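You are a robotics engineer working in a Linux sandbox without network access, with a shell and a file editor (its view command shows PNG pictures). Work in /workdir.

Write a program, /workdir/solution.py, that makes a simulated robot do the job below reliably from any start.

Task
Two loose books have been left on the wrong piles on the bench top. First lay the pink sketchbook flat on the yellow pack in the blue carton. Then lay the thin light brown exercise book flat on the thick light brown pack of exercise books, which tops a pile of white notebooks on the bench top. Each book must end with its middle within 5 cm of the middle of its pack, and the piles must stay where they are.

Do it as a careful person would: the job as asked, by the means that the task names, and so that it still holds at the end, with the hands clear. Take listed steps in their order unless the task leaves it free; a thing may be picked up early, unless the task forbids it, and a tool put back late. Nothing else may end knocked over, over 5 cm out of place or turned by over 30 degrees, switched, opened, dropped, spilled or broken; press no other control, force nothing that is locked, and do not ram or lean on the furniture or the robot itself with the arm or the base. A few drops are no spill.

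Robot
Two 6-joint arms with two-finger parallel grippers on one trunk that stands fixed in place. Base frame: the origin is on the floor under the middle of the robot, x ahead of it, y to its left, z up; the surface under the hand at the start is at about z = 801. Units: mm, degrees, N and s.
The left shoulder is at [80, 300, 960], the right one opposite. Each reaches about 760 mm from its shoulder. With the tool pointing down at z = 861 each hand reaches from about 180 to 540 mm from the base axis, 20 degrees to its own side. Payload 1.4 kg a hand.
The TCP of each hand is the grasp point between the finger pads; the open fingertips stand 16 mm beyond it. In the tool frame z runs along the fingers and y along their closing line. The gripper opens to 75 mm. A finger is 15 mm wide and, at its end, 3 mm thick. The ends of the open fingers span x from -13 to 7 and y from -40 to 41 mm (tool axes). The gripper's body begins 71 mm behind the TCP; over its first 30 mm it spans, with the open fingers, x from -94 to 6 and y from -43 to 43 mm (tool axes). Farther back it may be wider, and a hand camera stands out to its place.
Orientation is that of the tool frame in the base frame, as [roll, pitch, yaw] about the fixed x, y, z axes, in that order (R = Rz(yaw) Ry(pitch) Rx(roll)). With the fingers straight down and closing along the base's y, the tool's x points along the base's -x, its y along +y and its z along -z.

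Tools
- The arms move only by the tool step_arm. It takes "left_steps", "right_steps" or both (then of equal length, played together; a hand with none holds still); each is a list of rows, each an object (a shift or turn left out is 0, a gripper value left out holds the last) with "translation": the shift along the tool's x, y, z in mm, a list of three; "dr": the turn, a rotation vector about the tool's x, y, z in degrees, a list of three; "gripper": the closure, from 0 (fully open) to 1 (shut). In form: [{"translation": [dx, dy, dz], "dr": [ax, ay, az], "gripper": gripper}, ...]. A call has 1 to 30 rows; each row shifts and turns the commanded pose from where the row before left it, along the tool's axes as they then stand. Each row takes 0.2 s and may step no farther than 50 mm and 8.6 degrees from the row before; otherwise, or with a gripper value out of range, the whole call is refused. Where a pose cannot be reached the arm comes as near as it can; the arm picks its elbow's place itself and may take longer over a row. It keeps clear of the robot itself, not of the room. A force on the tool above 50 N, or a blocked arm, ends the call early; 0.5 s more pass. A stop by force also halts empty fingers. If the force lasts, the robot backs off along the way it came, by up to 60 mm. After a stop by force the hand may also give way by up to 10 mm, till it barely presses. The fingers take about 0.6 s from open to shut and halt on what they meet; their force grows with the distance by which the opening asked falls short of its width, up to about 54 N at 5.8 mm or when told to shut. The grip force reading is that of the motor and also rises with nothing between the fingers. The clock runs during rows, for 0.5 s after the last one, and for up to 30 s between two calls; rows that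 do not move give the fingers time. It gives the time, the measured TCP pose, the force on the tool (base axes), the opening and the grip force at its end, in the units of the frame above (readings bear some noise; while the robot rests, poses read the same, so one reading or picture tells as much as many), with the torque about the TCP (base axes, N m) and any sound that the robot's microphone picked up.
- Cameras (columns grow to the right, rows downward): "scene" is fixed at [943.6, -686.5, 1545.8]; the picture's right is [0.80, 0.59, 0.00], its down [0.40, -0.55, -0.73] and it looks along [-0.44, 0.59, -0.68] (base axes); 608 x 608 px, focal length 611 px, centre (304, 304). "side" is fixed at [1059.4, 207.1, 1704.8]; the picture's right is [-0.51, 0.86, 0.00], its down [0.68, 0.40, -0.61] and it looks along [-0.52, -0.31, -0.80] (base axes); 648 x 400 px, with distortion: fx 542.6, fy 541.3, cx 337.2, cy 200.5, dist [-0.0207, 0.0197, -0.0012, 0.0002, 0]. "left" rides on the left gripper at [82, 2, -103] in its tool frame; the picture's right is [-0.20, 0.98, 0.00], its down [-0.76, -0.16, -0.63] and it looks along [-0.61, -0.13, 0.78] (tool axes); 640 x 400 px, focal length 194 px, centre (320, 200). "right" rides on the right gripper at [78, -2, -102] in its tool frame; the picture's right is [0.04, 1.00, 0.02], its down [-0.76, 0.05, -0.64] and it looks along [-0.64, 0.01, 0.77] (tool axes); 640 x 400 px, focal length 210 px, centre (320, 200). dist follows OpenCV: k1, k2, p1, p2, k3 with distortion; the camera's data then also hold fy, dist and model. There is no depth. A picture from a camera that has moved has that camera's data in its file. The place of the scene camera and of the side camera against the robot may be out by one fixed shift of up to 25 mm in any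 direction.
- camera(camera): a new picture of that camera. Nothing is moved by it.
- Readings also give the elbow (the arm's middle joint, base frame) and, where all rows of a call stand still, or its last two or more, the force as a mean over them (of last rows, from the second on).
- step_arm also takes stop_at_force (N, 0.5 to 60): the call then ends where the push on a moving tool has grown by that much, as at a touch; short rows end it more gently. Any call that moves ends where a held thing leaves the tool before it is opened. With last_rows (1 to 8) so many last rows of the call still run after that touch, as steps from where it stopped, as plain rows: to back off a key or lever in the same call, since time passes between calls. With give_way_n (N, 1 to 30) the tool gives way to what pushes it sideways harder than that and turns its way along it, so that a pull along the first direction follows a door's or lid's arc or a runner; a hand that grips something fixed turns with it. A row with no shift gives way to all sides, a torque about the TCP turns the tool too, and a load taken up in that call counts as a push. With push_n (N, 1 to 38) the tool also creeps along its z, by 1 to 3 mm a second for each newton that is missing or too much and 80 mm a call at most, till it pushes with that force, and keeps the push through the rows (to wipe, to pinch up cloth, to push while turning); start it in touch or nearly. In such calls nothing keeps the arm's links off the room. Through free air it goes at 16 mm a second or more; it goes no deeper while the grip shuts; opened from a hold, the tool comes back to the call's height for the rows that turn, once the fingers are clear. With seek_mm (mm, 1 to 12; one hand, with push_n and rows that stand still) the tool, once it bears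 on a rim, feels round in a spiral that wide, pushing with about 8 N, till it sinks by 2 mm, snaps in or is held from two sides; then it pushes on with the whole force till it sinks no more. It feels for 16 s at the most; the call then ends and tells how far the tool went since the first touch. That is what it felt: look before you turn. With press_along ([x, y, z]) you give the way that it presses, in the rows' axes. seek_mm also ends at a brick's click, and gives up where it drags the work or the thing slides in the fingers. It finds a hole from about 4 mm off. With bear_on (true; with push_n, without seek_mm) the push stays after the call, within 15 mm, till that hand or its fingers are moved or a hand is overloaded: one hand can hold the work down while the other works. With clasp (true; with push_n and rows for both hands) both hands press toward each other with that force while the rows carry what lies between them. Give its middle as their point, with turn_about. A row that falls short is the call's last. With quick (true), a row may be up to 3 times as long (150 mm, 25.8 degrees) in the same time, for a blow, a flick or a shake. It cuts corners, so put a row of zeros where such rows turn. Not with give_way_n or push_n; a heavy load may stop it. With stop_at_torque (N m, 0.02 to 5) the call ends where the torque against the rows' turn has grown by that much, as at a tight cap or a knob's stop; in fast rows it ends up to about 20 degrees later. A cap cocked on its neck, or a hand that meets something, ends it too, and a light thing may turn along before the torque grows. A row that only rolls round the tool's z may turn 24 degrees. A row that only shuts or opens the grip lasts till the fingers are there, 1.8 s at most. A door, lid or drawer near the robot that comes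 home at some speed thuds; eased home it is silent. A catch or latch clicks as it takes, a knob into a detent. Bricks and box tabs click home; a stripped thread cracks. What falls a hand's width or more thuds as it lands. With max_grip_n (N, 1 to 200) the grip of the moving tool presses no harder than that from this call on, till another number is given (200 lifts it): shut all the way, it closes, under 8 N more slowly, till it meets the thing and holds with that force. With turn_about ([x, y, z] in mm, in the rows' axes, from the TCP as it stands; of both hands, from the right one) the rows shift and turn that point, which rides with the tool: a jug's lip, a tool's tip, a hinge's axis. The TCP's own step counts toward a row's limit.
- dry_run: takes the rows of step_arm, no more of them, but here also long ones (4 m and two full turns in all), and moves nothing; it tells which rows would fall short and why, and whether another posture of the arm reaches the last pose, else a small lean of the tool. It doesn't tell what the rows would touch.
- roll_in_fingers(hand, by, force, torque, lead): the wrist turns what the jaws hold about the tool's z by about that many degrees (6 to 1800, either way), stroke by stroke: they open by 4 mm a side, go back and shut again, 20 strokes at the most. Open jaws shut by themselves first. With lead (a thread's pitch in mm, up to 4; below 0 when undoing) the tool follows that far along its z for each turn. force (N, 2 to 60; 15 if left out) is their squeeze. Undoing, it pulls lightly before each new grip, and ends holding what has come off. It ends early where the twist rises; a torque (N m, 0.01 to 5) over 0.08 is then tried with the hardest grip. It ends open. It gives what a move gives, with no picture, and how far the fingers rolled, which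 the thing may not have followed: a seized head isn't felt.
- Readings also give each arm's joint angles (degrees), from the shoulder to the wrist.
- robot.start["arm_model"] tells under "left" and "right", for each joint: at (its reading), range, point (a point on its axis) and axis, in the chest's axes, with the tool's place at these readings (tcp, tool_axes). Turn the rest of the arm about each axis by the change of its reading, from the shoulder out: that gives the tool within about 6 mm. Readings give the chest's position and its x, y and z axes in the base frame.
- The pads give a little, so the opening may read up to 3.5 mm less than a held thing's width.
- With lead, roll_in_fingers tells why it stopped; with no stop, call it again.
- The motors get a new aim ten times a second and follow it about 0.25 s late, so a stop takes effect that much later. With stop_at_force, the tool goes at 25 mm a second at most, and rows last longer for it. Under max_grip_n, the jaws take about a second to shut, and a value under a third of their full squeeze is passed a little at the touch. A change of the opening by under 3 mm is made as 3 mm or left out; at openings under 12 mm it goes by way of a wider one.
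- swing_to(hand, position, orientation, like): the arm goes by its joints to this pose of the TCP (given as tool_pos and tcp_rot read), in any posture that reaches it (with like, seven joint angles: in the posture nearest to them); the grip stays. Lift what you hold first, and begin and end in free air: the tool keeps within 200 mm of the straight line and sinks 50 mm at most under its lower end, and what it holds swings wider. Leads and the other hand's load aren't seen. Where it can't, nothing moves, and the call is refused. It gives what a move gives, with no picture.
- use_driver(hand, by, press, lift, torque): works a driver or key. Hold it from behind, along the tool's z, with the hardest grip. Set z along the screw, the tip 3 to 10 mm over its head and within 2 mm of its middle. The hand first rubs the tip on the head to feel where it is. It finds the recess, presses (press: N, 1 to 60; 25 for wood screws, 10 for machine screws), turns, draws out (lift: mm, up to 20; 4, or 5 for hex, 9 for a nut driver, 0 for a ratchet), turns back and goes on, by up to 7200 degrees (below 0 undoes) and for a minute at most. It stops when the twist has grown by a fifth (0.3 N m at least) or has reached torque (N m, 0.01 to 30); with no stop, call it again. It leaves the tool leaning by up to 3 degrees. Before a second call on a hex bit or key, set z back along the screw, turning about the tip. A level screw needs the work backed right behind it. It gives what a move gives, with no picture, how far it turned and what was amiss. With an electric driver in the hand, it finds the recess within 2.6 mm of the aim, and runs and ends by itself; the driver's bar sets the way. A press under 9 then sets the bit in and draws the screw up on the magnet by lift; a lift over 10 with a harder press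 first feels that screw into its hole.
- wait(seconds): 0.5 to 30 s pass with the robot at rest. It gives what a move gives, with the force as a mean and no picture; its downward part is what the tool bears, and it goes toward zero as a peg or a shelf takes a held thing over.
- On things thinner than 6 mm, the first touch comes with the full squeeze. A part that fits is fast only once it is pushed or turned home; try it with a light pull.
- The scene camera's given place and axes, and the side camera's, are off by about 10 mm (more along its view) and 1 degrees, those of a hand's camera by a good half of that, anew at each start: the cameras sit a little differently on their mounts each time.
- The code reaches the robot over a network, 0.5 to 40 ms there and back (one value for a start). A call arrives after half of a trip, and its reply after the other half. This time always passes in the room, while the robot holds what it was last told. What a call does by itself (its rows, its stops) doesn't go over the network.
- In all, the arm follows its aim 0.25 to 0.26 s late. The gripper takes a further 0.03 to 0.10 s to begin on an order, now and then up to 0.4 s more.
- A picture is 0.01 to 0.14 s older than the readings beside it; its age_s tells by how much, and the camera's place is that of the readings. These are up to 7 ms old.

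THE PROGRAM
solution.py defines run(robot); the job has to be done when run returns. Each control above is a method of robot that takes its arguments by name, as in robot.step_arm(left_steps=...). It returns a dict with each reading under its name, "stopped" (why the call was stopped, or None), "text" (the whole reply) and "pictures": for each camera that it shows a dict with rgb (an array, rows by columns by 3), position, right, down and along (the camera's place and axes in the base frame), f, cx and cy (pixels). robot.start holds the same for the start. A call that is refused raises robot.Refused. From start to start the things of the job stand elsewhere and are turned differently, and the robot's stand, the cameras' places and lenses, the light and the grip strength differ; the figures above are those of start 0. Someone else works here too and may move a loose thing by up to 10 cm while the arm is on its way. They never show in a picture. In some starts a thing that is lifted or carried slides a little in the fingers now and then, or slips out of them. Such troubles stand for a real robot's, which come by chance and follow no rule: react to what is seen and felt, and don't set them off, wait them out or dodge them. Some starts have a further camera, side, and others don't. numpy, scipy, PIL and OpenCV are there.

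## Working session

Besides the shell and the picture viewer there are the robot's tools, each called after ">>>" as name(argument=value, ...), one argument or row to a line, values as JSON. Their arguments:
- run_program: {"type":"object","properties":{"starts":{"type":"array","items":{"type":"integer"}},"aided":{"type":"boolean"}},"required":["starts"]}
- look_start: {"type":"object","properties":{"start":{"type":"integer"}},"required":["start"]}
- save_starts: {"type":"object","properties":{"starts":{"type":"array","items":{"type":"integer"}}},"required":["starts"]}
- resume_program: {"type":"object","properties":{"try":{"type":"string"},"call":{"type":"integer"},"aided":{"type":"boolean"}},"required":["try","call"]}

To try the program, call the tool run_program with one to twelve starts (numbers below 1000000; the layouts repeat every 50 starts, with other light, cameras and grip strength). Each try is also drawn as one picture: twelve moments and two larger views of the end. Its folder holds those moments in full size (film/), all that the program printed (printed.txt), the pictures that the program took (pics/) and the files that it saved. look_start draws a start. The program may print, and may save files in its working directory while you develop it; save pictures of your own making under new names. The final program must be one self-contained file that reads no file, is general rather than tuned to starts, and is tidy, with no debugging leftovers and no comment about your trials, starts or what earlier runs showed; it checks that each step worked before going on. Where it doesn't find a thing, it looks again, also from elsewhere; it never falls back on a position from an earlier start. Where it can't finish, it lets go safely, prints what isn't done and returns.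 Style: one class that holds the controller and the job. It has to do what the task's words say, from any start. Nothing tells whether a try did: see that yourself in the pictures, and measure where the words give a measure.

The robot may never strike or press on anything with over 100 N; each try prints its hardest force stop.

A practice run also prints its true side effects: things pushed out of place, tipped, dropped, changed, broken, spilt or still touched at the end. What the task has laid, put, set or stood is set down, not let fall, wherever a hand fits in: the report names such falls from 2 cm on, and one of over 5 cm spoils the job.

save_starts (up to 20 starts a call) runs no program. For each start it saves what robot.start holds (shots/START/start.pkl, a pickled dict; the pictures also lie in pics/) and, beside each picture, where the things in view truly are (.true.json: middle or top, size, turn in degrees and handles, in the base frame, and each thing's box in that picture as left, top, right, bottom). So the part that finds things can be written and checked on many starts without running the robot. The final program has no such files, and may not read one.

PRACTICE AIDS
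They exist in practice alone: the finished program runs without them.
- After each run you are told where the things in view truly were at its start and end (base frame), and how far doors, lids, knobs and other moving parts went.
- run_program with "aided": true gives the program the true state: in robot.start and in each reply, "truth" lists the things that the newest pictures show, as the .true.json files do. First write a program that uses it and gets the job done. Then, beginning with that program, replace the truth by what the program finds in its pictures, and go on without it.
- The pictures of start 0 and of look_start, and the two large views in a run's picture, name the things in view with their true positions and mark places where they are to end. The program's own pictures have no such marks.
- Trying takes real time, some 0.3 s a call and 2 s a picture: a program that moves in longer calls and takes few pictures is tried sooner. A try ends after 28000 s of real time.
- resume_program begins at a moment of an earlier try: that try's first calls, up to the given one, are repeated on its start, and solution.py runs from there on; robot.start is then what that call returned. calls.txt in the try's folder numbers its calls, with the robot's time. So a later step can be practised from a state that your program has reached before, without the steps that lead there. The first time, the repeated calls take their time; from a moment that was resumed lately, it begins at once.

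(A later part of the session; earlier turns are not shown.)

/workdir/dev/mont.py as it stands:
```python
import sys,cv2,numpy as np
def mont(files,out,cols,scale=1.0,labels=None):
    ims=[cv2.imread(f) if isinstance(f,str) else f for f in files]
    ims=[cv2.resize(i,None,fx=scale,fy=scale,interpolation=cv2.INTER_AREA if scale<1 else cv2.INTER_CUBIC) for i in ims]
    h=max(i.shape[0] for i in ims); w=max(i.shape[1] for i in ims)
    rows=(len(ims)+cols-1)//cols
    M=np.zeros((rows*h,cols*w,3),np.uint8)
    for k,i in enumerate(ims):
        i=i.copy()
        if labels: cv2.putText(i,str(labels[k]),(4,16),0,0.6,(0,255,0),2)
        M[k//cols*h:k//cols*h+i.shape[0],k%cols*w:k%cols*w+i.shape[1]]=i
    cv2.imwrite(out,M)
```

View /workdir/dev/m.png

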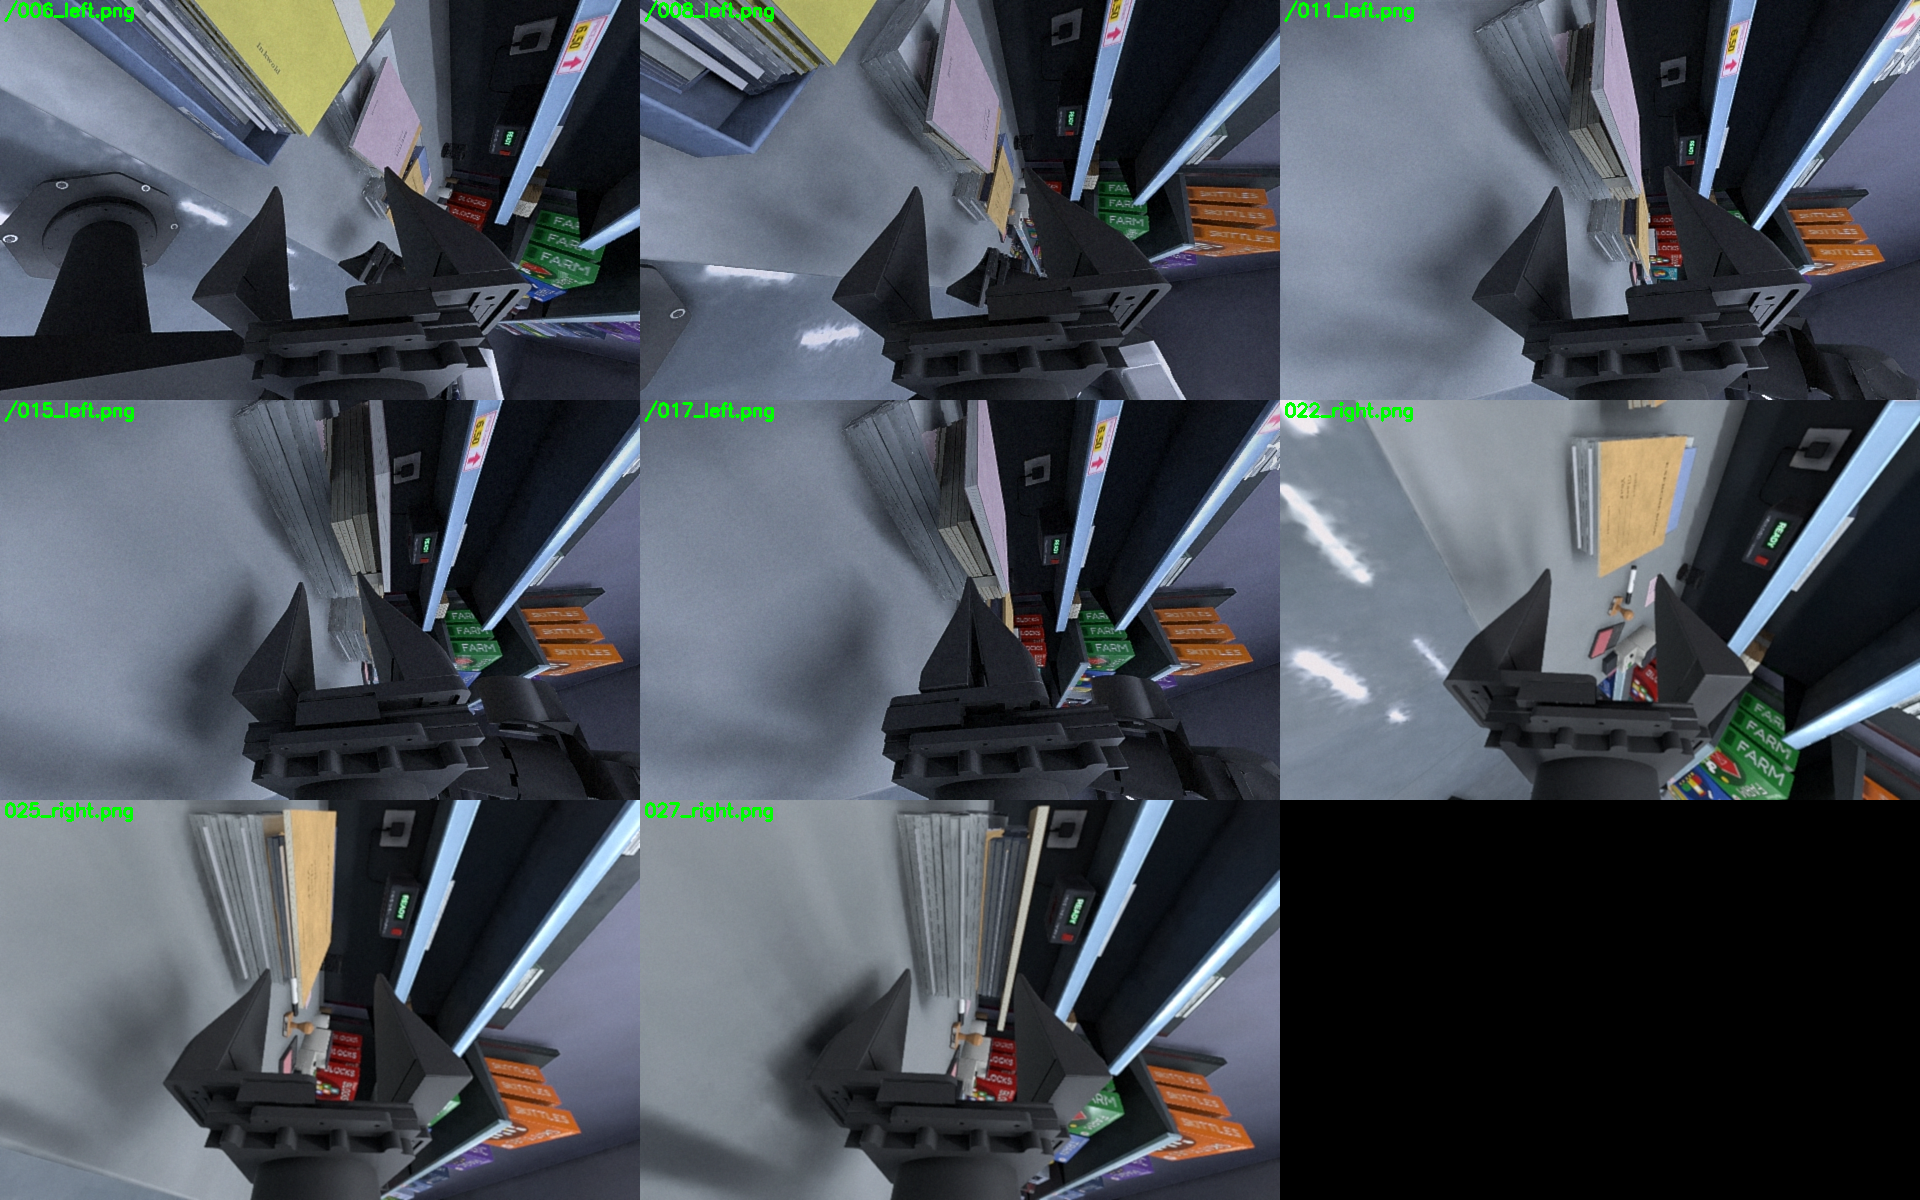

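View /workdir/dev/m2.png

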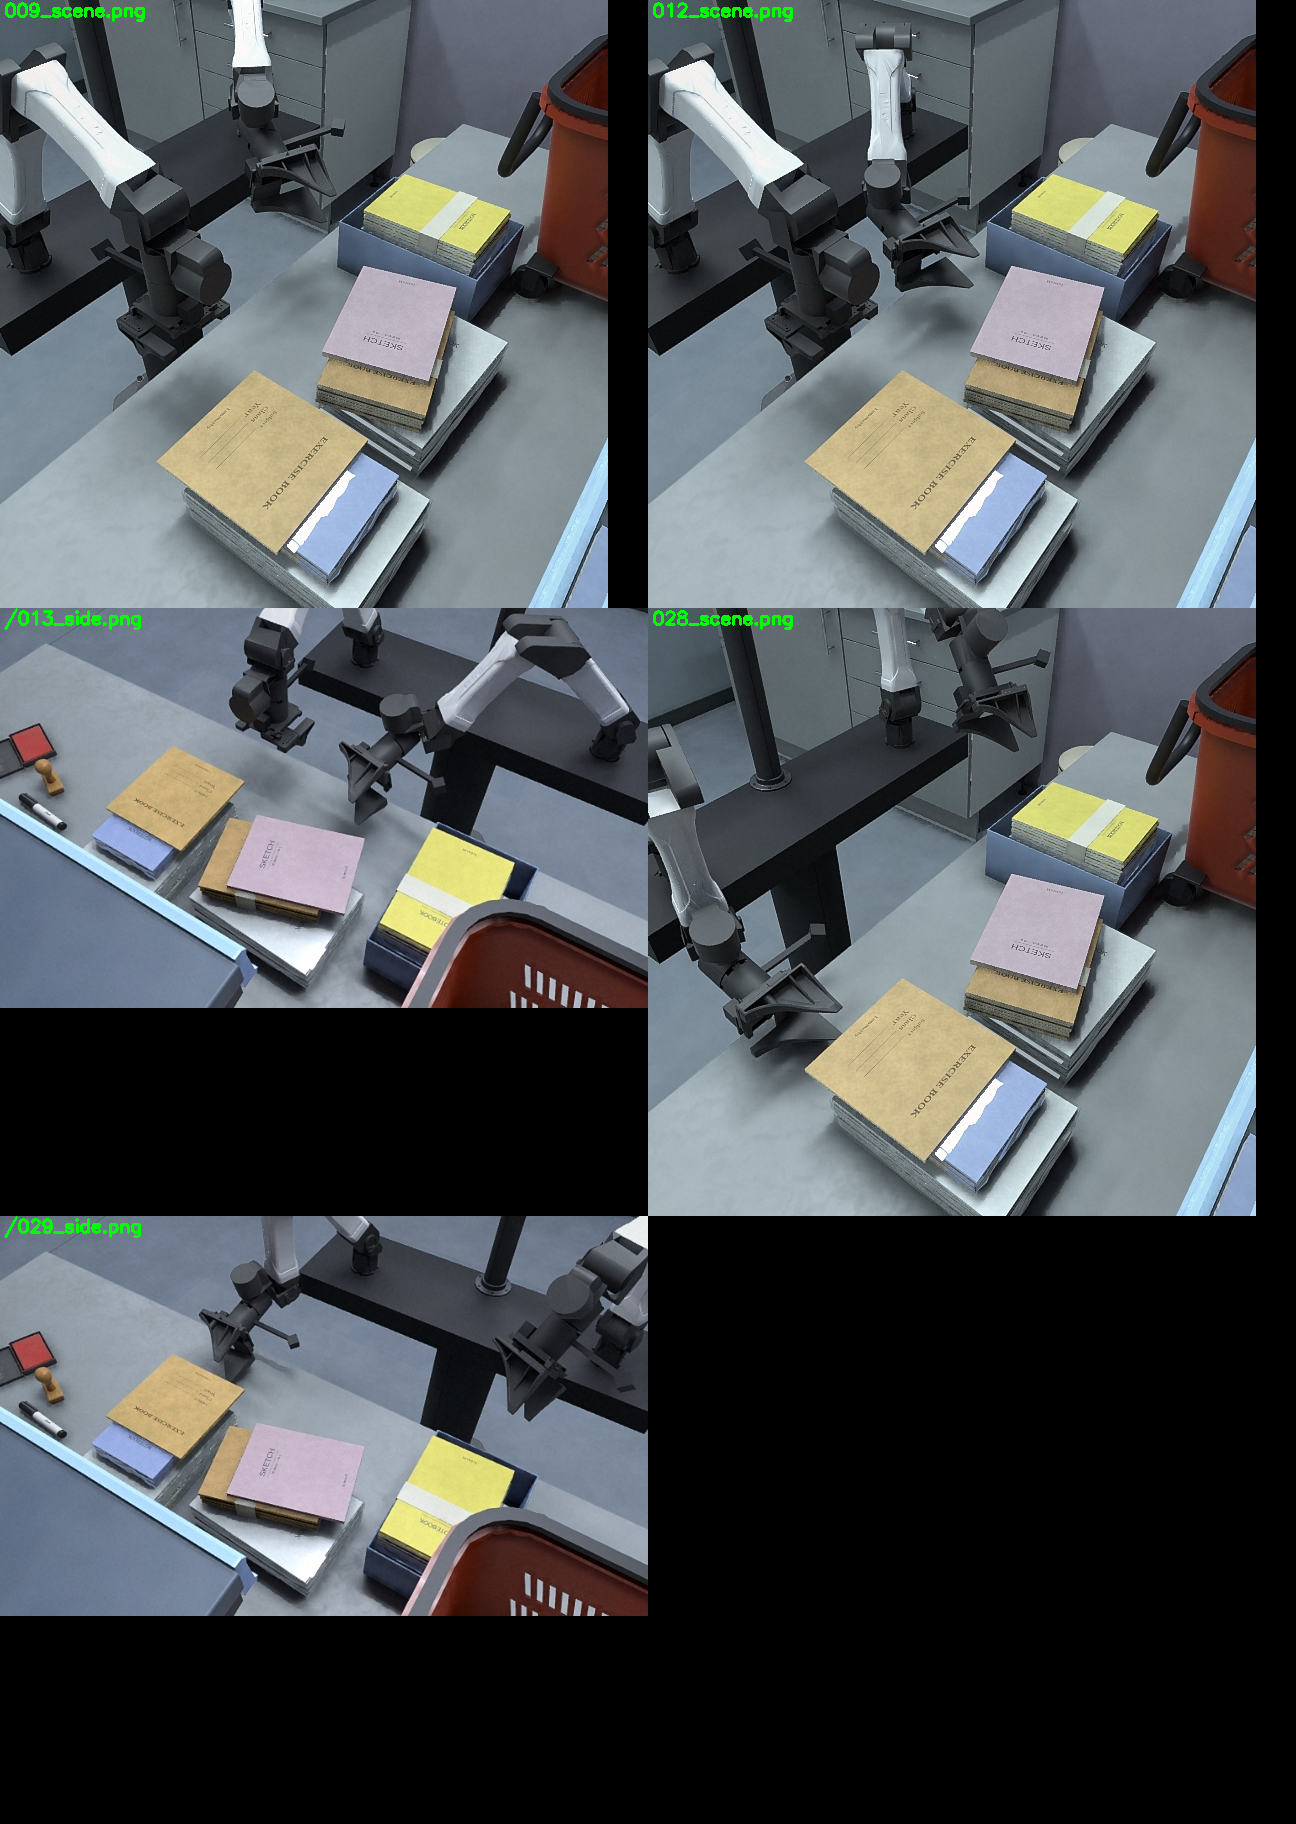

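```bash
cd /workdir; cat > dev/geo.py <<'E'
import pickle,json,numpy as np,cv2,sys
sys.path.insert(0,'dev')
from mont import *
def proj(c,P):
    d=np.atleast_2d(P)-c['position']; z=d@c['along']
    return np.c_[c['cx']+c['f']*(d@c['right'])/z,c['cy']+c['f']*(d@c['down'])/z]
if __name__=='__main__':
  ims=[]
  for i in range(40):
    s=pickle.load(open(f'shots/{i}/start.pkl','rb'))
    if abs(s['left_tool_pos'][0]-397)>3 or abs(s['right_tool_pos'][0]-397)>3 or s['right_tool_pos'][2]>895: print(i,s['left_tool_pos'],s['right_tool_pos'],s['left_tcp_rot'])
  for i,c in [(13,'scene'),(17,'scene'),(16,'scene'),(38,'scene')]:
    s=pickle.load(open(f'shots/{i}/start.pkl','rb'));p=s['pictures'][c]
    t=json.load(open(f'shots/{i}/pics/000_{c}.true.json'))['things']
    h=[x for x in t if 'pull handle' in x['name']][0]
    im=cv2.resize(p['rgb'][...,::-1],None,fx=2,fy=2)
    g=np.array(h['handles'][0]);a=np.array(h['axis'])
    for k in range(-120,121,20):
        u=proj(p,g+k*a)[0]*2; cv2.circle(im,tuple(u.astype(int)),2,(0,255,0) if k%100 else (0,255,255),-1)
    y=t[1];yw=np.radians(y['yaw']);ex=np.array([np.cos(yw),np.sin(yw),0]);ey=np.array([-ex[1],ex[0],0])
    C=np.array([np.array(y['centre'])+[0,0,15]+ex*75*a_+ey*105*b for a_,b in[(1,1),(1,-1),(-1,-1),(-1,1)]])
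    cv2.polylines(im,[(proj(p,C)*2).astype(np.int32)],True,(0,255,0))
    u=(proj(p,g)[0]*2).astype(int);x0=np.clip(u[0]-300,0,616);y0=np.clip(u[1]-250,0,716)
    ims.append(im[y0:y0+500,x0:x0+600])
  mont(ims,'dev/m.png',2)
E
python3 dev/geo.py
```

```text
1 [393.4, 296.8, 889.1] [397.7, -303.2, 884.3] [-179.5, -1.0, 179.4]
2 [306.5, 300.0, 884.6] [396.7, -299.8, 884.0] [179.7, 0.3, 179.4]
3 [306.5, 302.8, 885.0] [396.8, -299.5, 884.2] [179.6, 0.3, 180.0]
4 [308.7, 300.1, 884.4] [393.8, -301.8, 884.5] [-179.6, 0.7, 179.9]
5 [305.1, 298.0, 884.6] [397.5, -297.5, 884.2] [-179.5, 0.0, 179.4]
6 [305.9, 300.2, 885.1] [397.0, -301.2, 885.0] [179.6, 0.1, 179.4]
7 [305.3, 300.1, 884.1] [398.8, -300.2, 884.2] [-179.6, 0.1, 179.9]
8 [306.7, 303.2, 884.0] [397.3, -303.3, 883.3] [179.7, 0.4, -179.9]
9 [299.7, 244.5, 884.7] [393.6, -300.7, 884.3] [-179.6, 0.3, -179.9]
11 [306.0, 302.4, 884.9] [397.9, -303.5, 884.5] [179.7, 0.2, -179.9]
12 [306.2, 297.9, 884.1] [396.0, -299.6, 883.9] [-179.7, 0.2, 179.5]
13 [387.1, 222.7, 884.6] [398.9, -299.6, 885.6] [-179.7, 0.0, -179.9]
14 [306.4, 300.4, 885.3] [397.7, -301.5, 884.3] [179.7, 0.3, 179.6]
16 [308.5, 300.0, 885.6] [397.9, -299.9, 884.6] [179.6, 0.8, 179.5]
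17 [308.5, 300.9, 886.0] [393.2, -303.1, 884.5] [-179.8, 0.8, -179.8]
18 [393.1, 303.3, 888.3] [398.7, -303.2, 884.3] [179.5, -1.0, 180.0]
20 [303.1, 302.6, 885.1] [397.6, -301.2, 884.3] [179.6, -0.6, 180.0]
21 [306.0, 300.7, 884.9] [397.4, -301.9, 884.2] [-179.8, 0.2, -179.9]
22 [306.4, 297.9, 885.1] [397.3, -299.6, 884.2] [-179.6, 0.3, 179.5]
23 [306.8, 300.5, 884.8] [396.6, -303.0, 884.1] [-179.7, 0.3, 179.9]
24 [307.2, 302.9, 884.6] [397.7, -300.8, 883.3] [179.6, 0.5, 180.0]
26 [306.9, 298.5, 885.3] [397.6, -300.4, 884.4] [-179.9, 0.4, 179.4]
27 [305.6, 302.1, 884.2] [396.9, -297.3, 884.2] [179.7, 0.0, -180.0]
28 [305.2, 297.5, 885.3] [398.2, -301.0, 884.4] [-179.7, 0.0, 179.4]
29 [303.3, 300.6, 886.9] [399.5, -299.5, 884.2] [-179.7, -0.5, -180.0]
31 [305.9, 298.0, 885.7] [397.5, -299.5, 885.3] [-179.6, 0.1, 179.4]
32 [306.4, 300.5, 884.9] [397.4, -303.2, 884.5] [179.6, 0.2, 179.5]
33 [236.9, 462.7, 1034.7] [305.1, -302.6, 1033.2] [179.5, 0.1, -179.7]
34 [306.1, 300.9, 885.1] [397.6, -299.2, 884.5] [179.6, 0.2, 179.6]
37 [306.2, 301.9, 884.9] [396.4, -302.7, 884.1] [179.7, 0.3, -180.0]
38 [301.3, 299.8, 887.7] [397.7, -303.0, 884.0] [179.7, -1.0, 179.4]
39 [302.9, 297.5, 885.6] [397.3, -303.1, 884.3] [-179.6, -0.6, 179.4]Traceback (most recent call last):
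  File "/workdir/dev/geo.py", line 15, in <module>
    h=[x for x in t if 'pull handle' in x['name']][0]
      ~~~~~~~~~~~~~~~~~~~~~~~~~~~~~~~~~~~~~~~~~~~~^^^
IndexError: list index out of range
```

View /workdir/dev/m.png

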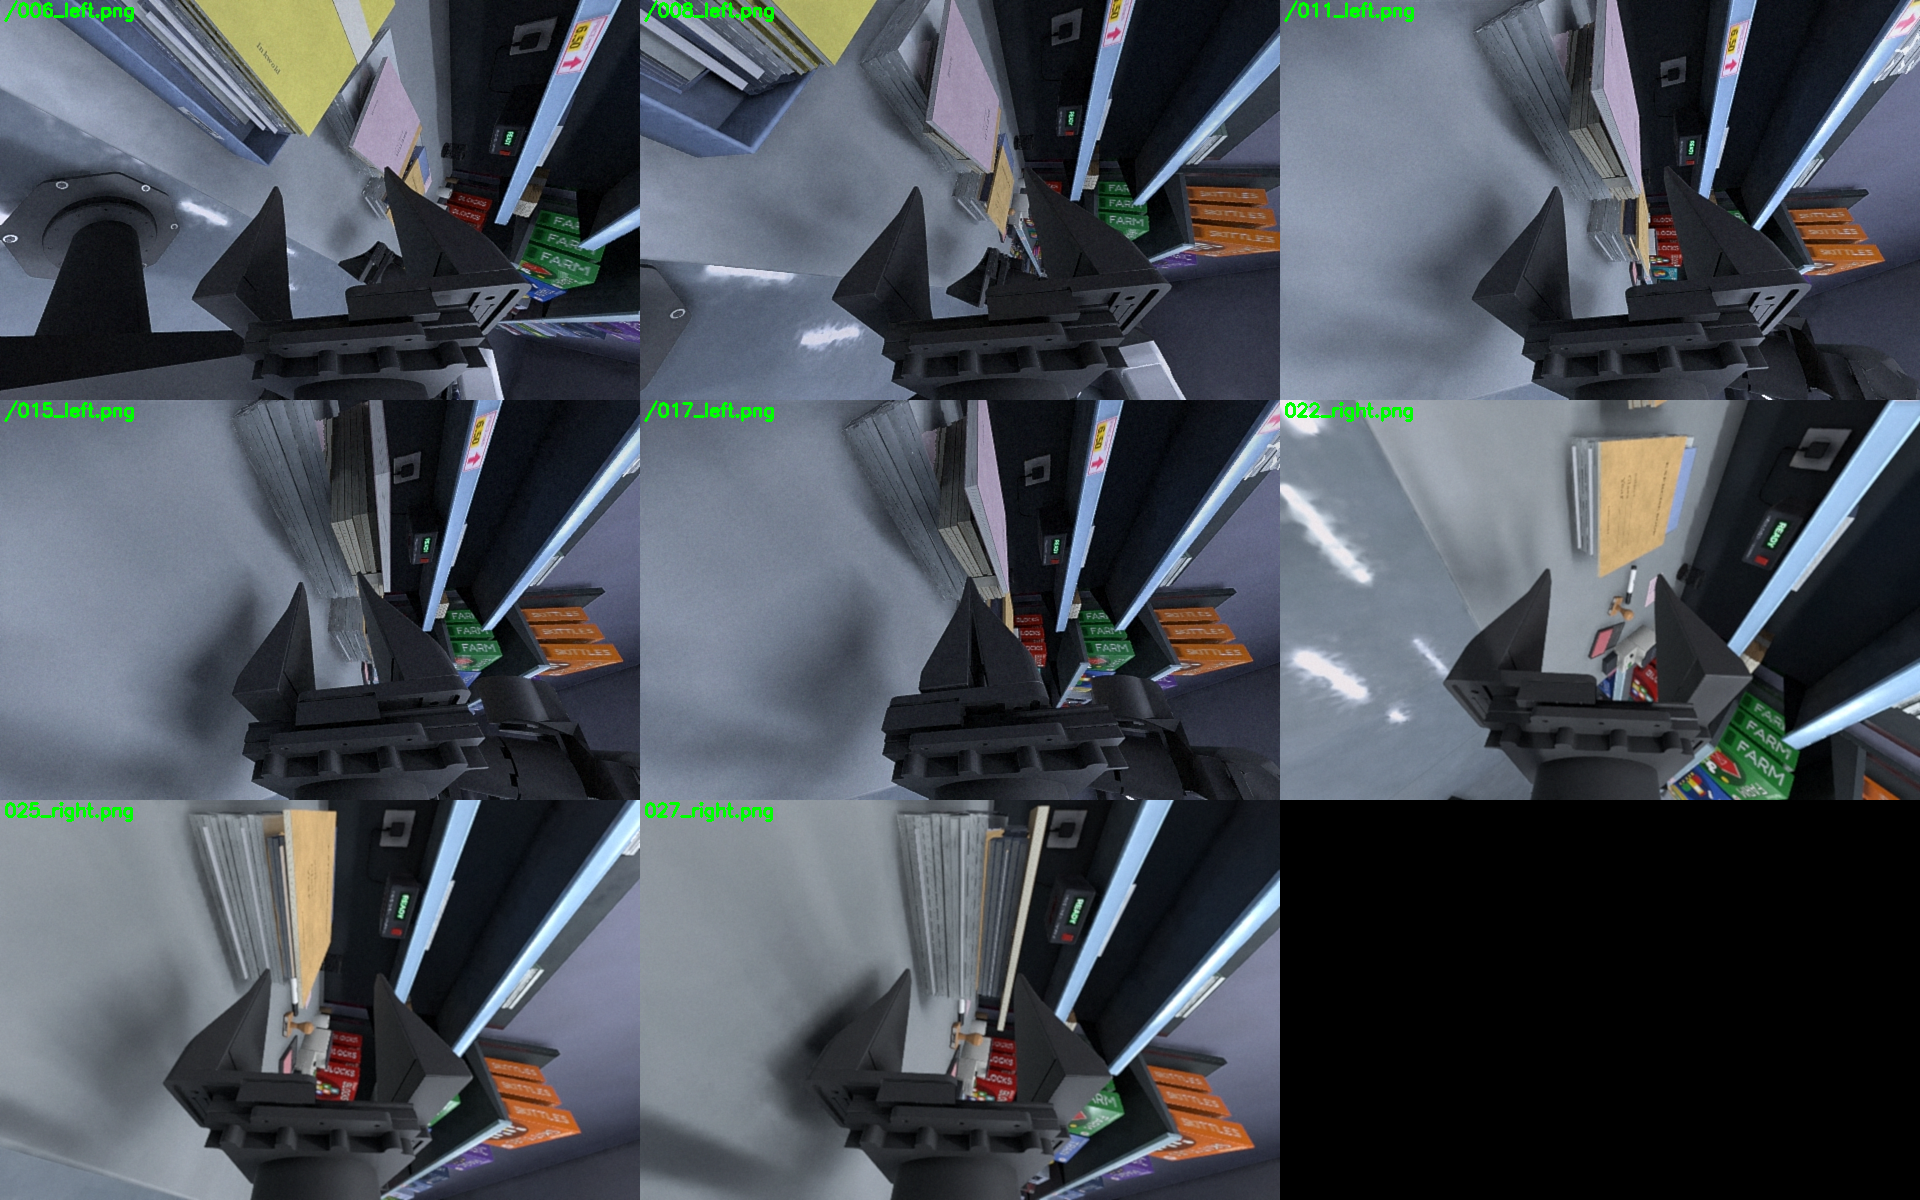

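```bash
cd /workdir; cat > dev/geo.py <<'E'
import pickle,json,numpy as np,cv2,sys
sys.path.insert(0,'dev')
from mont import *
def proj(c,P):
    d=np.atleast_2d(P)-c['position']; z=d@c['along']
    return np.c_[c['cx']+c['f']*(d@c['right'])/z,c['cy']+c['f']*(d@c['down'])/z]
def alltruth(i):
    t=[]
    for c in ['scene','side','left','right']:
        for x in json.load(open(f'/workdir/shots/{i}/pics/000_{c}.true.json'))['things']:
            if not any(y['name']==x['name'] and y['centre']==x['centre'] for y in t): t.append(x)
    return t
if __name__=='__main__':
  ims=[];rel=[]
  for i in range(40):
    t=alltruth(i); c=[x for x in t if x['name']=='display carton'][0]
    a=np.radians(c['yaw']+90);R=np.array([[np.cos(a),np.sin(a),0],[-np.sin(a),np.cos(a),0],[0,0,1]])
    rel.append(np.r_[R@(np.array(t[1]['centre'])-c['centre']),R@(np.array(t[3]['centre'])-c['centre']),R@(np.array(t[2]['centre'])-c['centre']),(t[1]['yaw']-c['yaw']+90)%180-90])
    h=[x for x in t if 'pull handle' in x['name']]
    if h and i<8: print(i,(R@(np.array(h[0]['handles'][0])-c['centre'])).round())
  print(np.min(rel,0).round(),np.max(rel,0).round())
  for i,cam in [(13,'scene'),(17,'scene'),(16,'scene'),(38,'scene')]:
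    s=pickle.load(open(f'shots/{i}/start.pkl','rb'));p=s['pictures'][cam]
    t=alltruth(i); c=[x for x in t if x['name']=='display carton'][0]
    a=np.radians(c['yaw']+90);R=np.array([[np.cos(a),np.sin(a),0],[-np.sin(a),np.cos(a),0],[0,0,1]])
    im=cv2.resize(p['rgb'][...,::-1],None,fx=2,fy=2)
    g=np.array(c['centre'])+R.T@[68,195,122];a=R[1]
    for k in range(-120,121,20):
        u=proj(p,g+k*a)[0]*2; cv2.circle(im,tuple(u.astype(int)),2,(0,255,0) if k%100 else (0,255,255),-1)
    y=t[1];yw=np.radians(y['yaw']);ex=np.array([np.cos(yw),np.sin(yw),0]);ey=np.array([-ex[1],ex[0],0])
    C=np.array([np.array(y['centre'])+[0,0,15]+ex*75*a_+ey*105*b for a_,b in[(1,1),(1,-1),(-1,-1),(-1,1)]])
    cv2.polylines(im,[(proj(p,C)*2).astype(np.int32)],True,(0,255,0))
    u=(proj(p,g)[0]*2).astype(int);x0=np.clip(u[0]-250,0,716);y0=np.clip(u[1]-250,0,816)
    ims.append(im[y0:y0+400,x0:x0+500])
  mont(ims,'dev/m.png',2)
E
python3 dev/geo.py
```

```text
0 [ 68. 195. 122.]
1 [ 69. 195. 124.]
3 [ 69. 195. 122.]
7 [ 69. 195. 120.]
[ -17.  -15.   78.   56. -304.   35.   60. -546.   48.   -8.] [  16.   15.   82.  117. -239.   39.   70. -544.   52.    7.]
```

View /workdir/dev/m.png

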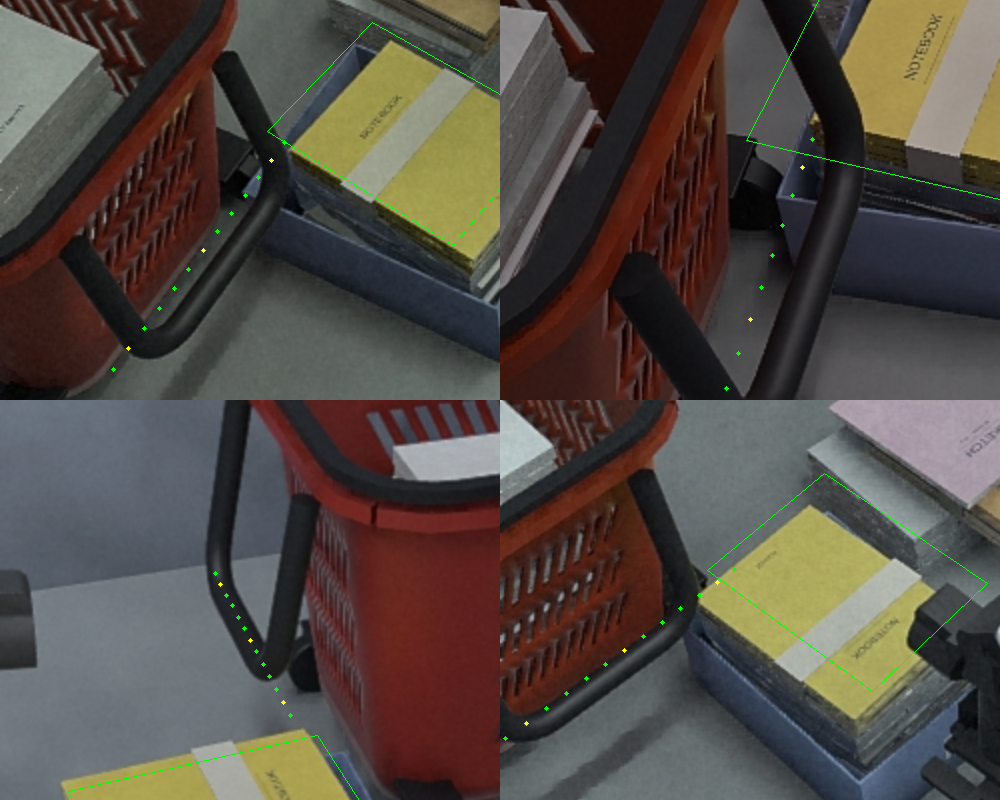

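```bash
cd /workdir; cat > dev/kin.py <<'E'
import math, pickle
from types import SimpleNamespace
import numpy as np, cv2
from scipy.spatial.transform import Rotation

UP = np.array([0.0, 0.0, 1.0])
HANDS = {"left": 1, "right": -1}

# Arm geometry (mm, degrees). Joints: swing, shoulder, elbow, wrist pitch, wrist yaw, roll.
SWING_AXIS = np.array([60.0, 300.0])
SHOULDER_OUT, SHOULDER_Z = 20.0, 960.0
UPPER_ARM, FOREARM, FOREARM_BEND = 264.0, 252.3, 13.75
WRIST_LINK, HAND_LENGTH, HAND_OFFSET = 74.0, 166.0, 44.0
JOINT_LOW = np.array([-100.0, -88.0, 20.0, -88.0, -88.0, -118.0])
JOINT_HIGH = np.array([100.0, 118.0, 175.0, 88.0, 88.0, 118.0])
LEVEL_TOOL = np.array([[0.0, 0.0, 1.0], [0.0, 1.0, 0.0], [-1.0, 0.0, 0.0]])
FINGERTIP = np.array([-3.0, 0.0, 16.0])
FULL_GAP = 75.0


def turn(axis, degrees):
    c, s = math.cos(math.radians(degrees)), math.sin(math.radians(degrees))
    if axis == "y":
        return np.array([[c, 0.0, s], [0.0, 1.0, 0.0], [-s, 0.0, c]])
    return np.array([[c, -s, 0.0], [s, c, 0.0], [0.0, 0.0, 1.0]])


def towards(degrees):
    return turn("z", degrees)[:, 0]


def bearing(vector):
    return math.degrees(math.atan2(vector[1], vector[0]))


def wrap(degrees, period=360.0):
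    return (degrees + period / 2) % period - period / 2


def tool_axes(heading, pitch, roll):
    return turn("z", heading) @ turn("y", pitch) @ LEVEL_TOOL @ turn("z", roll)


def arm_base(hand):
    return np.array([SWING_AXIS[0], SWING_AXIS[1] * HANDS[hand], SHOULDER_Z])


def arm_chain(hand, joints):
    swing, shoulder, elbow, pitch, yaw, roll = joints
    plane = turn("z", swing)
    point = arm_base(hand) + SHOULDER_OUT * plane[:, 0]
    points = []
    slope = shoulder + elbow + pitch - 90
    for length, down in ((UPPER_ARM, shoulder - 90), (FOREARM, shoulder + elbow - 90 - FOREARM_BEND), (WRIST_LINK, slope)):
        point = point + length * (plane @ turn("y", down))[:, 0]
        points.append(point)
    axes = plane @ turn("y", slope) @ turn("z", yaw) @ LEVEL_TOOL @ turn("z", roll)
    return points, (point + axes @ (HAND_OFFSET, 0.0, HAND_LENGTH), axes)


def arm_joints(hand, pose):
    position, axes = pose
    wrist = position - axes @ (HAND_OFFSET, 0.0, HAND_LENGTH) - arm_base(hand)
    swing = bearing(wrist)
    local = turn("z", -swing) @ axes
    yaw = math.degrees(math.asin(np.clip(local[1, 2], -1, 1)))
    slope = math.degrees(math.atan2(-local[2, 2], local[0, 2]))
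    roll = bearing(((turn("y", slope) @ turn("z", yaw) @ LEVEL_TOOL).T @ local)[:, 0])
    out = math.hypot(wrist[0], wrist[1]) - SHOULDER_OUT - WRIST_LINK * math.cos(math.radians(slope))
    up = wrist[2] + WRIST_LINK * math.sin(math.radians(slope))
    cosine = (out ** 2 + up ** 2 - UPPER_ARM ** 2 - FOREARM ** 2) / (2 * UPPER_ARM * FOREARM)
    bend = math.acos(np.clip(cosine, -1, 1))
    shoulder = math.degrees(math.atan2(out, up) - math.atan2(FOREARM * math.sin(bend), UPPER_ARM + FOREARM * math.cos(bend)))
    elbow = math.degrees(bend) + FOREARM_BEND
    return np.array([swing, shoulder, elbow, slope + 90 - shoulder - elbow, yaw, roll])


def joint_margin(hand, pose):
    joints = arm_joints(hand, pose)
    return min((joints - JOINT_LOW).min(), (JOINT_HIGH - joints).min())
E
python3 -c "
import sys;sys.path.insert(0,'dev')
from kin import *
np.set_printoptions(precision=1,suppress=True)
for tag,r,c in pickle.load(open('runs/003_start0/log.pkl','rb'))[::4]:
  if 'clock' in r:
    for h in HANDS:
        pose=(np.array(r[h+'_tool_pos']),Rotation.from_euler('xyz',r[h+'_tcp_rot'],degrees=True).as_matrix())
        q=arm_joints(h,pose);print(q,r[h+'_joint angles'],arm_chain(h,q)[1][0]-pose[0])
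for q in [(0,0,60,80,0,0),(0,10,55,80,0,0),(0,-40,110,70,0,0),(0,-20,85,80,0,0)]:
    pts,(p,R)=arm_chain('left',q);print(q,pts,p,p+R@[80,0,-103])
"
cat > dev/proto.py <<'E'

class Job:
    def __init__(s, robot):
        s.r = robot; s.last = robot.start; s.log = []
        s.aim = {h: s.pose(h) for h in HANDS}
        s.things = {}
        s.note(robot.start, 'start')
    def pose(s, h):
        return np.array(s.last[h+'_tool_pos']), Rotation.from_euler('xyz', s.last[h+'_tcp_rot'], degrees=True).as_matrix()
    def note(s, r, tag):
        if 'clock' in r: s.last = r
        for x in r.get('truth') or []:
            n = {'sketchbook':'sketch','exercise book':'book','exercise book pack of six':'brown'}.get(x['name'])
            if x['name']=='small notebook pack of five' and x['size'][2]<33:
                n = 'yellow' if x['centre'][1]>50 else 'blue'
            if n: s.things[n] = SimpleNamespace(top=np.array(x['centre'])+UP*x['size'][2]/2, yaw=x['yaw'], size=np.array(x['size']), tilt=x['tilt'])
        s.log.append((tag, r, {k:v for k,v in s.last.items() if k not in('pictures','text')}, {k:dict(vars(v)) for k,v in s.things.items()}))
    def follow(s, h, poses, grip=None, tag='', **kw):
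        rows=[]; p0,R0=s.aim[h]
        for k,(p,R) in enumerate(poses):
            row={'translation':(R0.T@(p-p0)).tolist(),'dr':Rotation.from_matrix(R0.T@R).as_rotvec(degrees=True).tolist()}
            if grip is not None: row['gripper']=float(grip if np.isscalar(grip) else grip[k])
            rows.append(row); p0,R0=p,R
            if joint_margin(h,(p,R))<0: print('LIMIT',arm_joints(h,(p,R)))
        s.aim[h]=(p0,R0)
        for k in range(0,len(rows),30):
            r=s.r.step_arm(**{h+'_steps':rows[k:k+30]},**kw); s.note(r,'move')
            if r['stopped']: break
        pm,Rm=s.pose(h)
        print(tag,h,'t',r['clock'],'at',pm,'err',(pm-p0).round(1),Rotation.from_matrix(Rm@R0.T).as_rotvec(degrees=True).round(1),'F',r[h+'_ft_force'],'gap',r[h+'_finger_gap'],r[h+'_finger_force'],r['stopped'] or '',[ (k,r[k]) for k in r if k not in s.r.start and 'allow' not in k] or '')
        if r['stopped'] or 'push_n' in kw: s.aim[h]=s.pose(h)
        return r
    def line(s,h,p,R=None,mm=30,deg=7,**kw):
        p0,R0=s.aim[h]; R=R0 if R is None else R
        rv=Rotation.from_matrix(R0.T@R).as_rotvec()
        n=int(max(1,np.ceil(np.linalg.norm(p-p0)/mm),np.ceil(np.degrees(np.linalg.norm(rv))/deg)))
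        return s.follow(h,[(p0+(p-p0)*t,R0@Rotation.from_rotvec(rv*t).as_matrix()) for t in np.arange(1,n+1)/n],**kw)
    def swing(s,h,q,**kw):
        q0=arm_joints(h,s.aim[h]); q=np.array(q,float)
        for n in range(1,200):
            P=[arm_chain(h,q0+(q-q0)*t)[1] for t in np.arange(n+1)/n]
            if all(np.linalg.norm(a[0]-b[0])<40 and Rotation.from_matrix(a[1].T@b[1]).magnitude()<.14 for a,b in zip(P,P[1:])): break
        return s.follow(h,P[1:],**kw)
    def pic(s,c,tag):
        try: s.note(s.r.camera(camera=c),tag)
        except s.r.Refused: pass
    def show(s,*names):
        print('   ',' | '.join(f"{n} {s.things[n].top} {s.things[n].yaw} tilt {s.things[n].tilt}" for n in names))
    def tuck(s,h):
        s.swing(h,(0,-40,110,70,0,0),tag='tuck',grip=0)
    def begin(s):
        for h,sg in HANDS.items():
            p,R=s.aim[h]
            s.line(h,np.array([min(p[0]-10,300),p[1],max(p[2],1000)]))
            s.swing(h,(-20*sg,10,55,80,0,0)); s.pic(h,'survey'); s.tuck(h)
        s.pic('scene','survey'); s.pic('side','survey')
    def overhang(s,b,pk,n):
        a=np.radians(bearing(n)-b.yaw); half=(abs(np.cos(a))*b.size[0]+abs(np.sin(a))*b.size[1])/2
        e=b.top+n*half
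        for d in range(0,200):
            l=turn('z',-pk.yaw)@(e+n*(100-d)-pk.top)
            if (abs(l[:2])<pk.size[:2]/2).all(): return d-100,half
        return 100,half
    def slide(s,h,name,under,n,dist,mode):
        b=s.things[name]; pk=s.things[under]
        oh,half=s.overhang(b,pk,n)
        touch=b.top+n*(half-38-15)
        head=bearing(touch-arm_base(h))
        for pitch in (50,45,40,35,32):
            R=tool_axes(head,pitch,90*HANDS[h]); p=touch-R@FINGERTIP+UP*2
            if joint_margin(h,(p+UP*30,R))>5: break
        print('slide',dist,'pitch',pitch,'mode',mode)
        s.swing(h,arm_joints(h,(p+UP*90-towards(head)*110,R)),grip=1); s.pic(h,'preslide')
        s.line(h,p+UP*25)
        s.line(h,p+UP*15,mm=5,tag='hover')
        s.line(h,p-UP*25,mm=3,stop_at_force=3,tag='touch')
        s.pic(h,'touch'); s.show(name,under); print('expected z',p[2])
        c=s.aim[h][0]
        if mode==0:
            s.line(h,c+n*dist,mm=6,push_n=3,press_along=(s.aim[h][1].T@-UP).tolist(),tag='drag')
        else:
            s.line(h,c-UP*8,tag='press')
            for k in (1,2,3): s.line(h,c-UP*8+n*dist*k/3,mm=6,tag='drag')
        s.line(h,s.aim[h][0]+UP*50,tag='up')
        s.line(h,p+UP*90-towards(head)*150,R); s.pic(h,'postslide'); s.show(name,under)
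    def transfer(s,h,name,under,goal):
        b=s.things[name]; pk=s.things[under]
        direct=bearing(b.top-arm_base(h))
        k=min(range(4),key=lambda k:abs(wrap(b.yaw+90*k+180-direct*0.4)))
        for attempt in range(3):
            b=s.things[name]; pk=s.things[under]
            n=towards(b.yaw+90*k)
            oh,half=s.overhang(b,pk,n); print('overhang',oh)
            if oh>=30: break
            s.slide(h,name,under,n,40-oh,int(s.r.start['pictures']['scene']['f'])%2)
        head=bearing(-n); head=head+np.clip(wrap(direct*0.4-head),-20,20)
        d=towards(head); reach=half/abs(d@n)
        edge=b.top-UP*b.size[2]/2-d*reach
        for pitch in (10,15,20,25):
            R=tool_axes(head,pitch,90*HANDS[h]); p=edge+R[:,2]*26-R@FINGERTIP
            if joint_margin(h,(p-d*45,R))>3: break
        print('grasp head',head,'pitch',pitch)
        s.swing(h,arm_joints(h,(p-d*70+UP*150,R)),grip=0.5)
        s.line(h,p-d*70+UP*70); s.pic(h,'pregrasp'); s.pic('scene','pregrasp'); s.show(name,under)
        s.line(h,p-d*45,tag='front')
        s.line(h,p,mm=10,tag='in'); s.pic(h,'in'); s.show(name,under)
        rise=2*reach*np.sin(np.radians(pitch))
        s.follow(h,[(p+UP*rise*t,R) for t in np.linspace(0,1,8)],grip=np.linspace(.6,1,8),tag='close')
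        s.line(h,p+UP*rise,tag='hold'); s.pic(h,'closed'); s.show(name,under)
        g=s.things[goal]
        z=max(g.top[2],b.top[2])+rise+25
        s.line(h,np.r_[p[:2],z],mm=15,tag='lift'); s.pic(h,'lift'); s.show(name,under)
        arm=reach-10
        direct=bearing(g.top-arm_base(h))
        best=None
        for p2 in (10,15,20):
            for hd in range(-60,61,10):
                R2=tool_axes(hd,p2,90*HANDS[h]); P=g.top-towards(hd)*arm+UP*((arm+reach)*np.sin(np.radians(p2))+b.size[2]/2)
                c=abs(hd)*.2+abs(hd-direct)*.1+p2+10*max(0,8-joint_margin(h,(P-towards(hd)*20,R2)))
                if best is None or c<best[0]: best=(c,hd,p2,P,R2)
        _,hd,p2,P,R2=best; d2=towards(hd); print('place head',hd,'pitch',p2)
        s.line(h,P+UP*22-d2*20,R2,mm=20,deg=4,tag='carry'); s.pic(h,'over'); s.pic('scene','over'); s.show(name,goal)
        s.line(h,P,mm=8,tag='down'); s.pic(h,'down'); s.show(name,goal)
        R3=tool_axes(hd,30,90*HANDS[h]); tip=g.top-d2*(arm-16)+UP*5
        gap=34; up3=R3[:,1]*np.sign(R3[2,1])
        P3=tip+up3*gap/2-R3@FINGERTIP
        rv=Rotation.from_matrix(R2.T@R3).as_rotvec(); T=np.arange(1,11)/10
        s.follow(h,[(P+(P3-P)*t,R2@Rotation.from_rotvec(rv*t).as_matrix()) for t in T],grip=1-np.interp(T,[0,.7],[b.size[2]+4,gap])/75,tag='release')
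        s.pic(h,'released'); s.show(name,goal)
        s.line(h,P3-d2*50+UP*4,mm=10,tag='out')
        s.line(h,P3-d2*60+UP*90); s.pic(h,'after'); s.show(name,goal)
        s.tuck(h); s.pic('scene','after'); s.pic('side','after'); s.show(name,goal)

def run(robot):
    np.set_printoptions(precision=1,suppress=True)
    j=Job(robot)
    try:
        j.begin()
        j.transfer('left','sketch','brown','yellow')
        j.transfer('right','book','blue','brown')
    finally:
        pickle.dump(j.log,open('log.pkl','wb'))
E
cat dev/kin.py dev/proto.py > solution.py
```

```text
[ 0.3 26.7 93.3 60.  -0.4  0.3] [-0.3, 26.7, 0.0, 93.3, 60.0, 89.6, -0.3] [-0.  0.  0.]
[-0.2 26.7 93.5 59.8  0.4 -0.2] [-0.2, 26.8, 0.0, 93.4, 59.9, 89.6, -0.2] [-0.  0.  0.]
[-35.7   1.1 106.5  28.2   7.9  82. ] [35.7, 1.0, 0.0, 106.5, 28.2, 97.9, -82.0] [ 0. -0.  0.]
[-0.3 26.7 93.5 59.8  0.4 -0.3] [-0.3, 26.7, 0.0, 93.4, 59.9, 89.6, -0.2] [-0.  0. -0.]
(0, 0, 60, 80, 0, 0) [array([  80.,  300., 1224.]), array([ 262.3,  300. , 1398.5]), array([ 309.8,  300. , 1341.8])] [ 382.8  300.  1186.3] [ 255.3  300.  1213.8]
(0, 10, 55, 80, 0, 0) [array([ 125.8,  300. , 1220. ]), array([ 322.6,  300. , 1377.9]), array([ 365.1,  300. , 1317.3])] [ 424.2  300.  1156.1] [ 299.6  300.  1194.6]
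(0, -40, 110, 70, 0, 0) [array([ -89.7,  300. , 1162.2]), array([ 120.1,  300. , 1302.4]), array([ 167.7,  300. , 1245.7])] [ 240.6  300.  1090.3] [ 113.2  300.  1117.8]
(0, -20, 85, 80, 0, 0) [array([ -10.3,  300. , 1208.1]), array([ 186.5,  300. , 1366. ]), array([ 228.9,  300. , 1305.4])] [ 288.1  300.  1144.2] [ 163.5  300.  1182.7]
```

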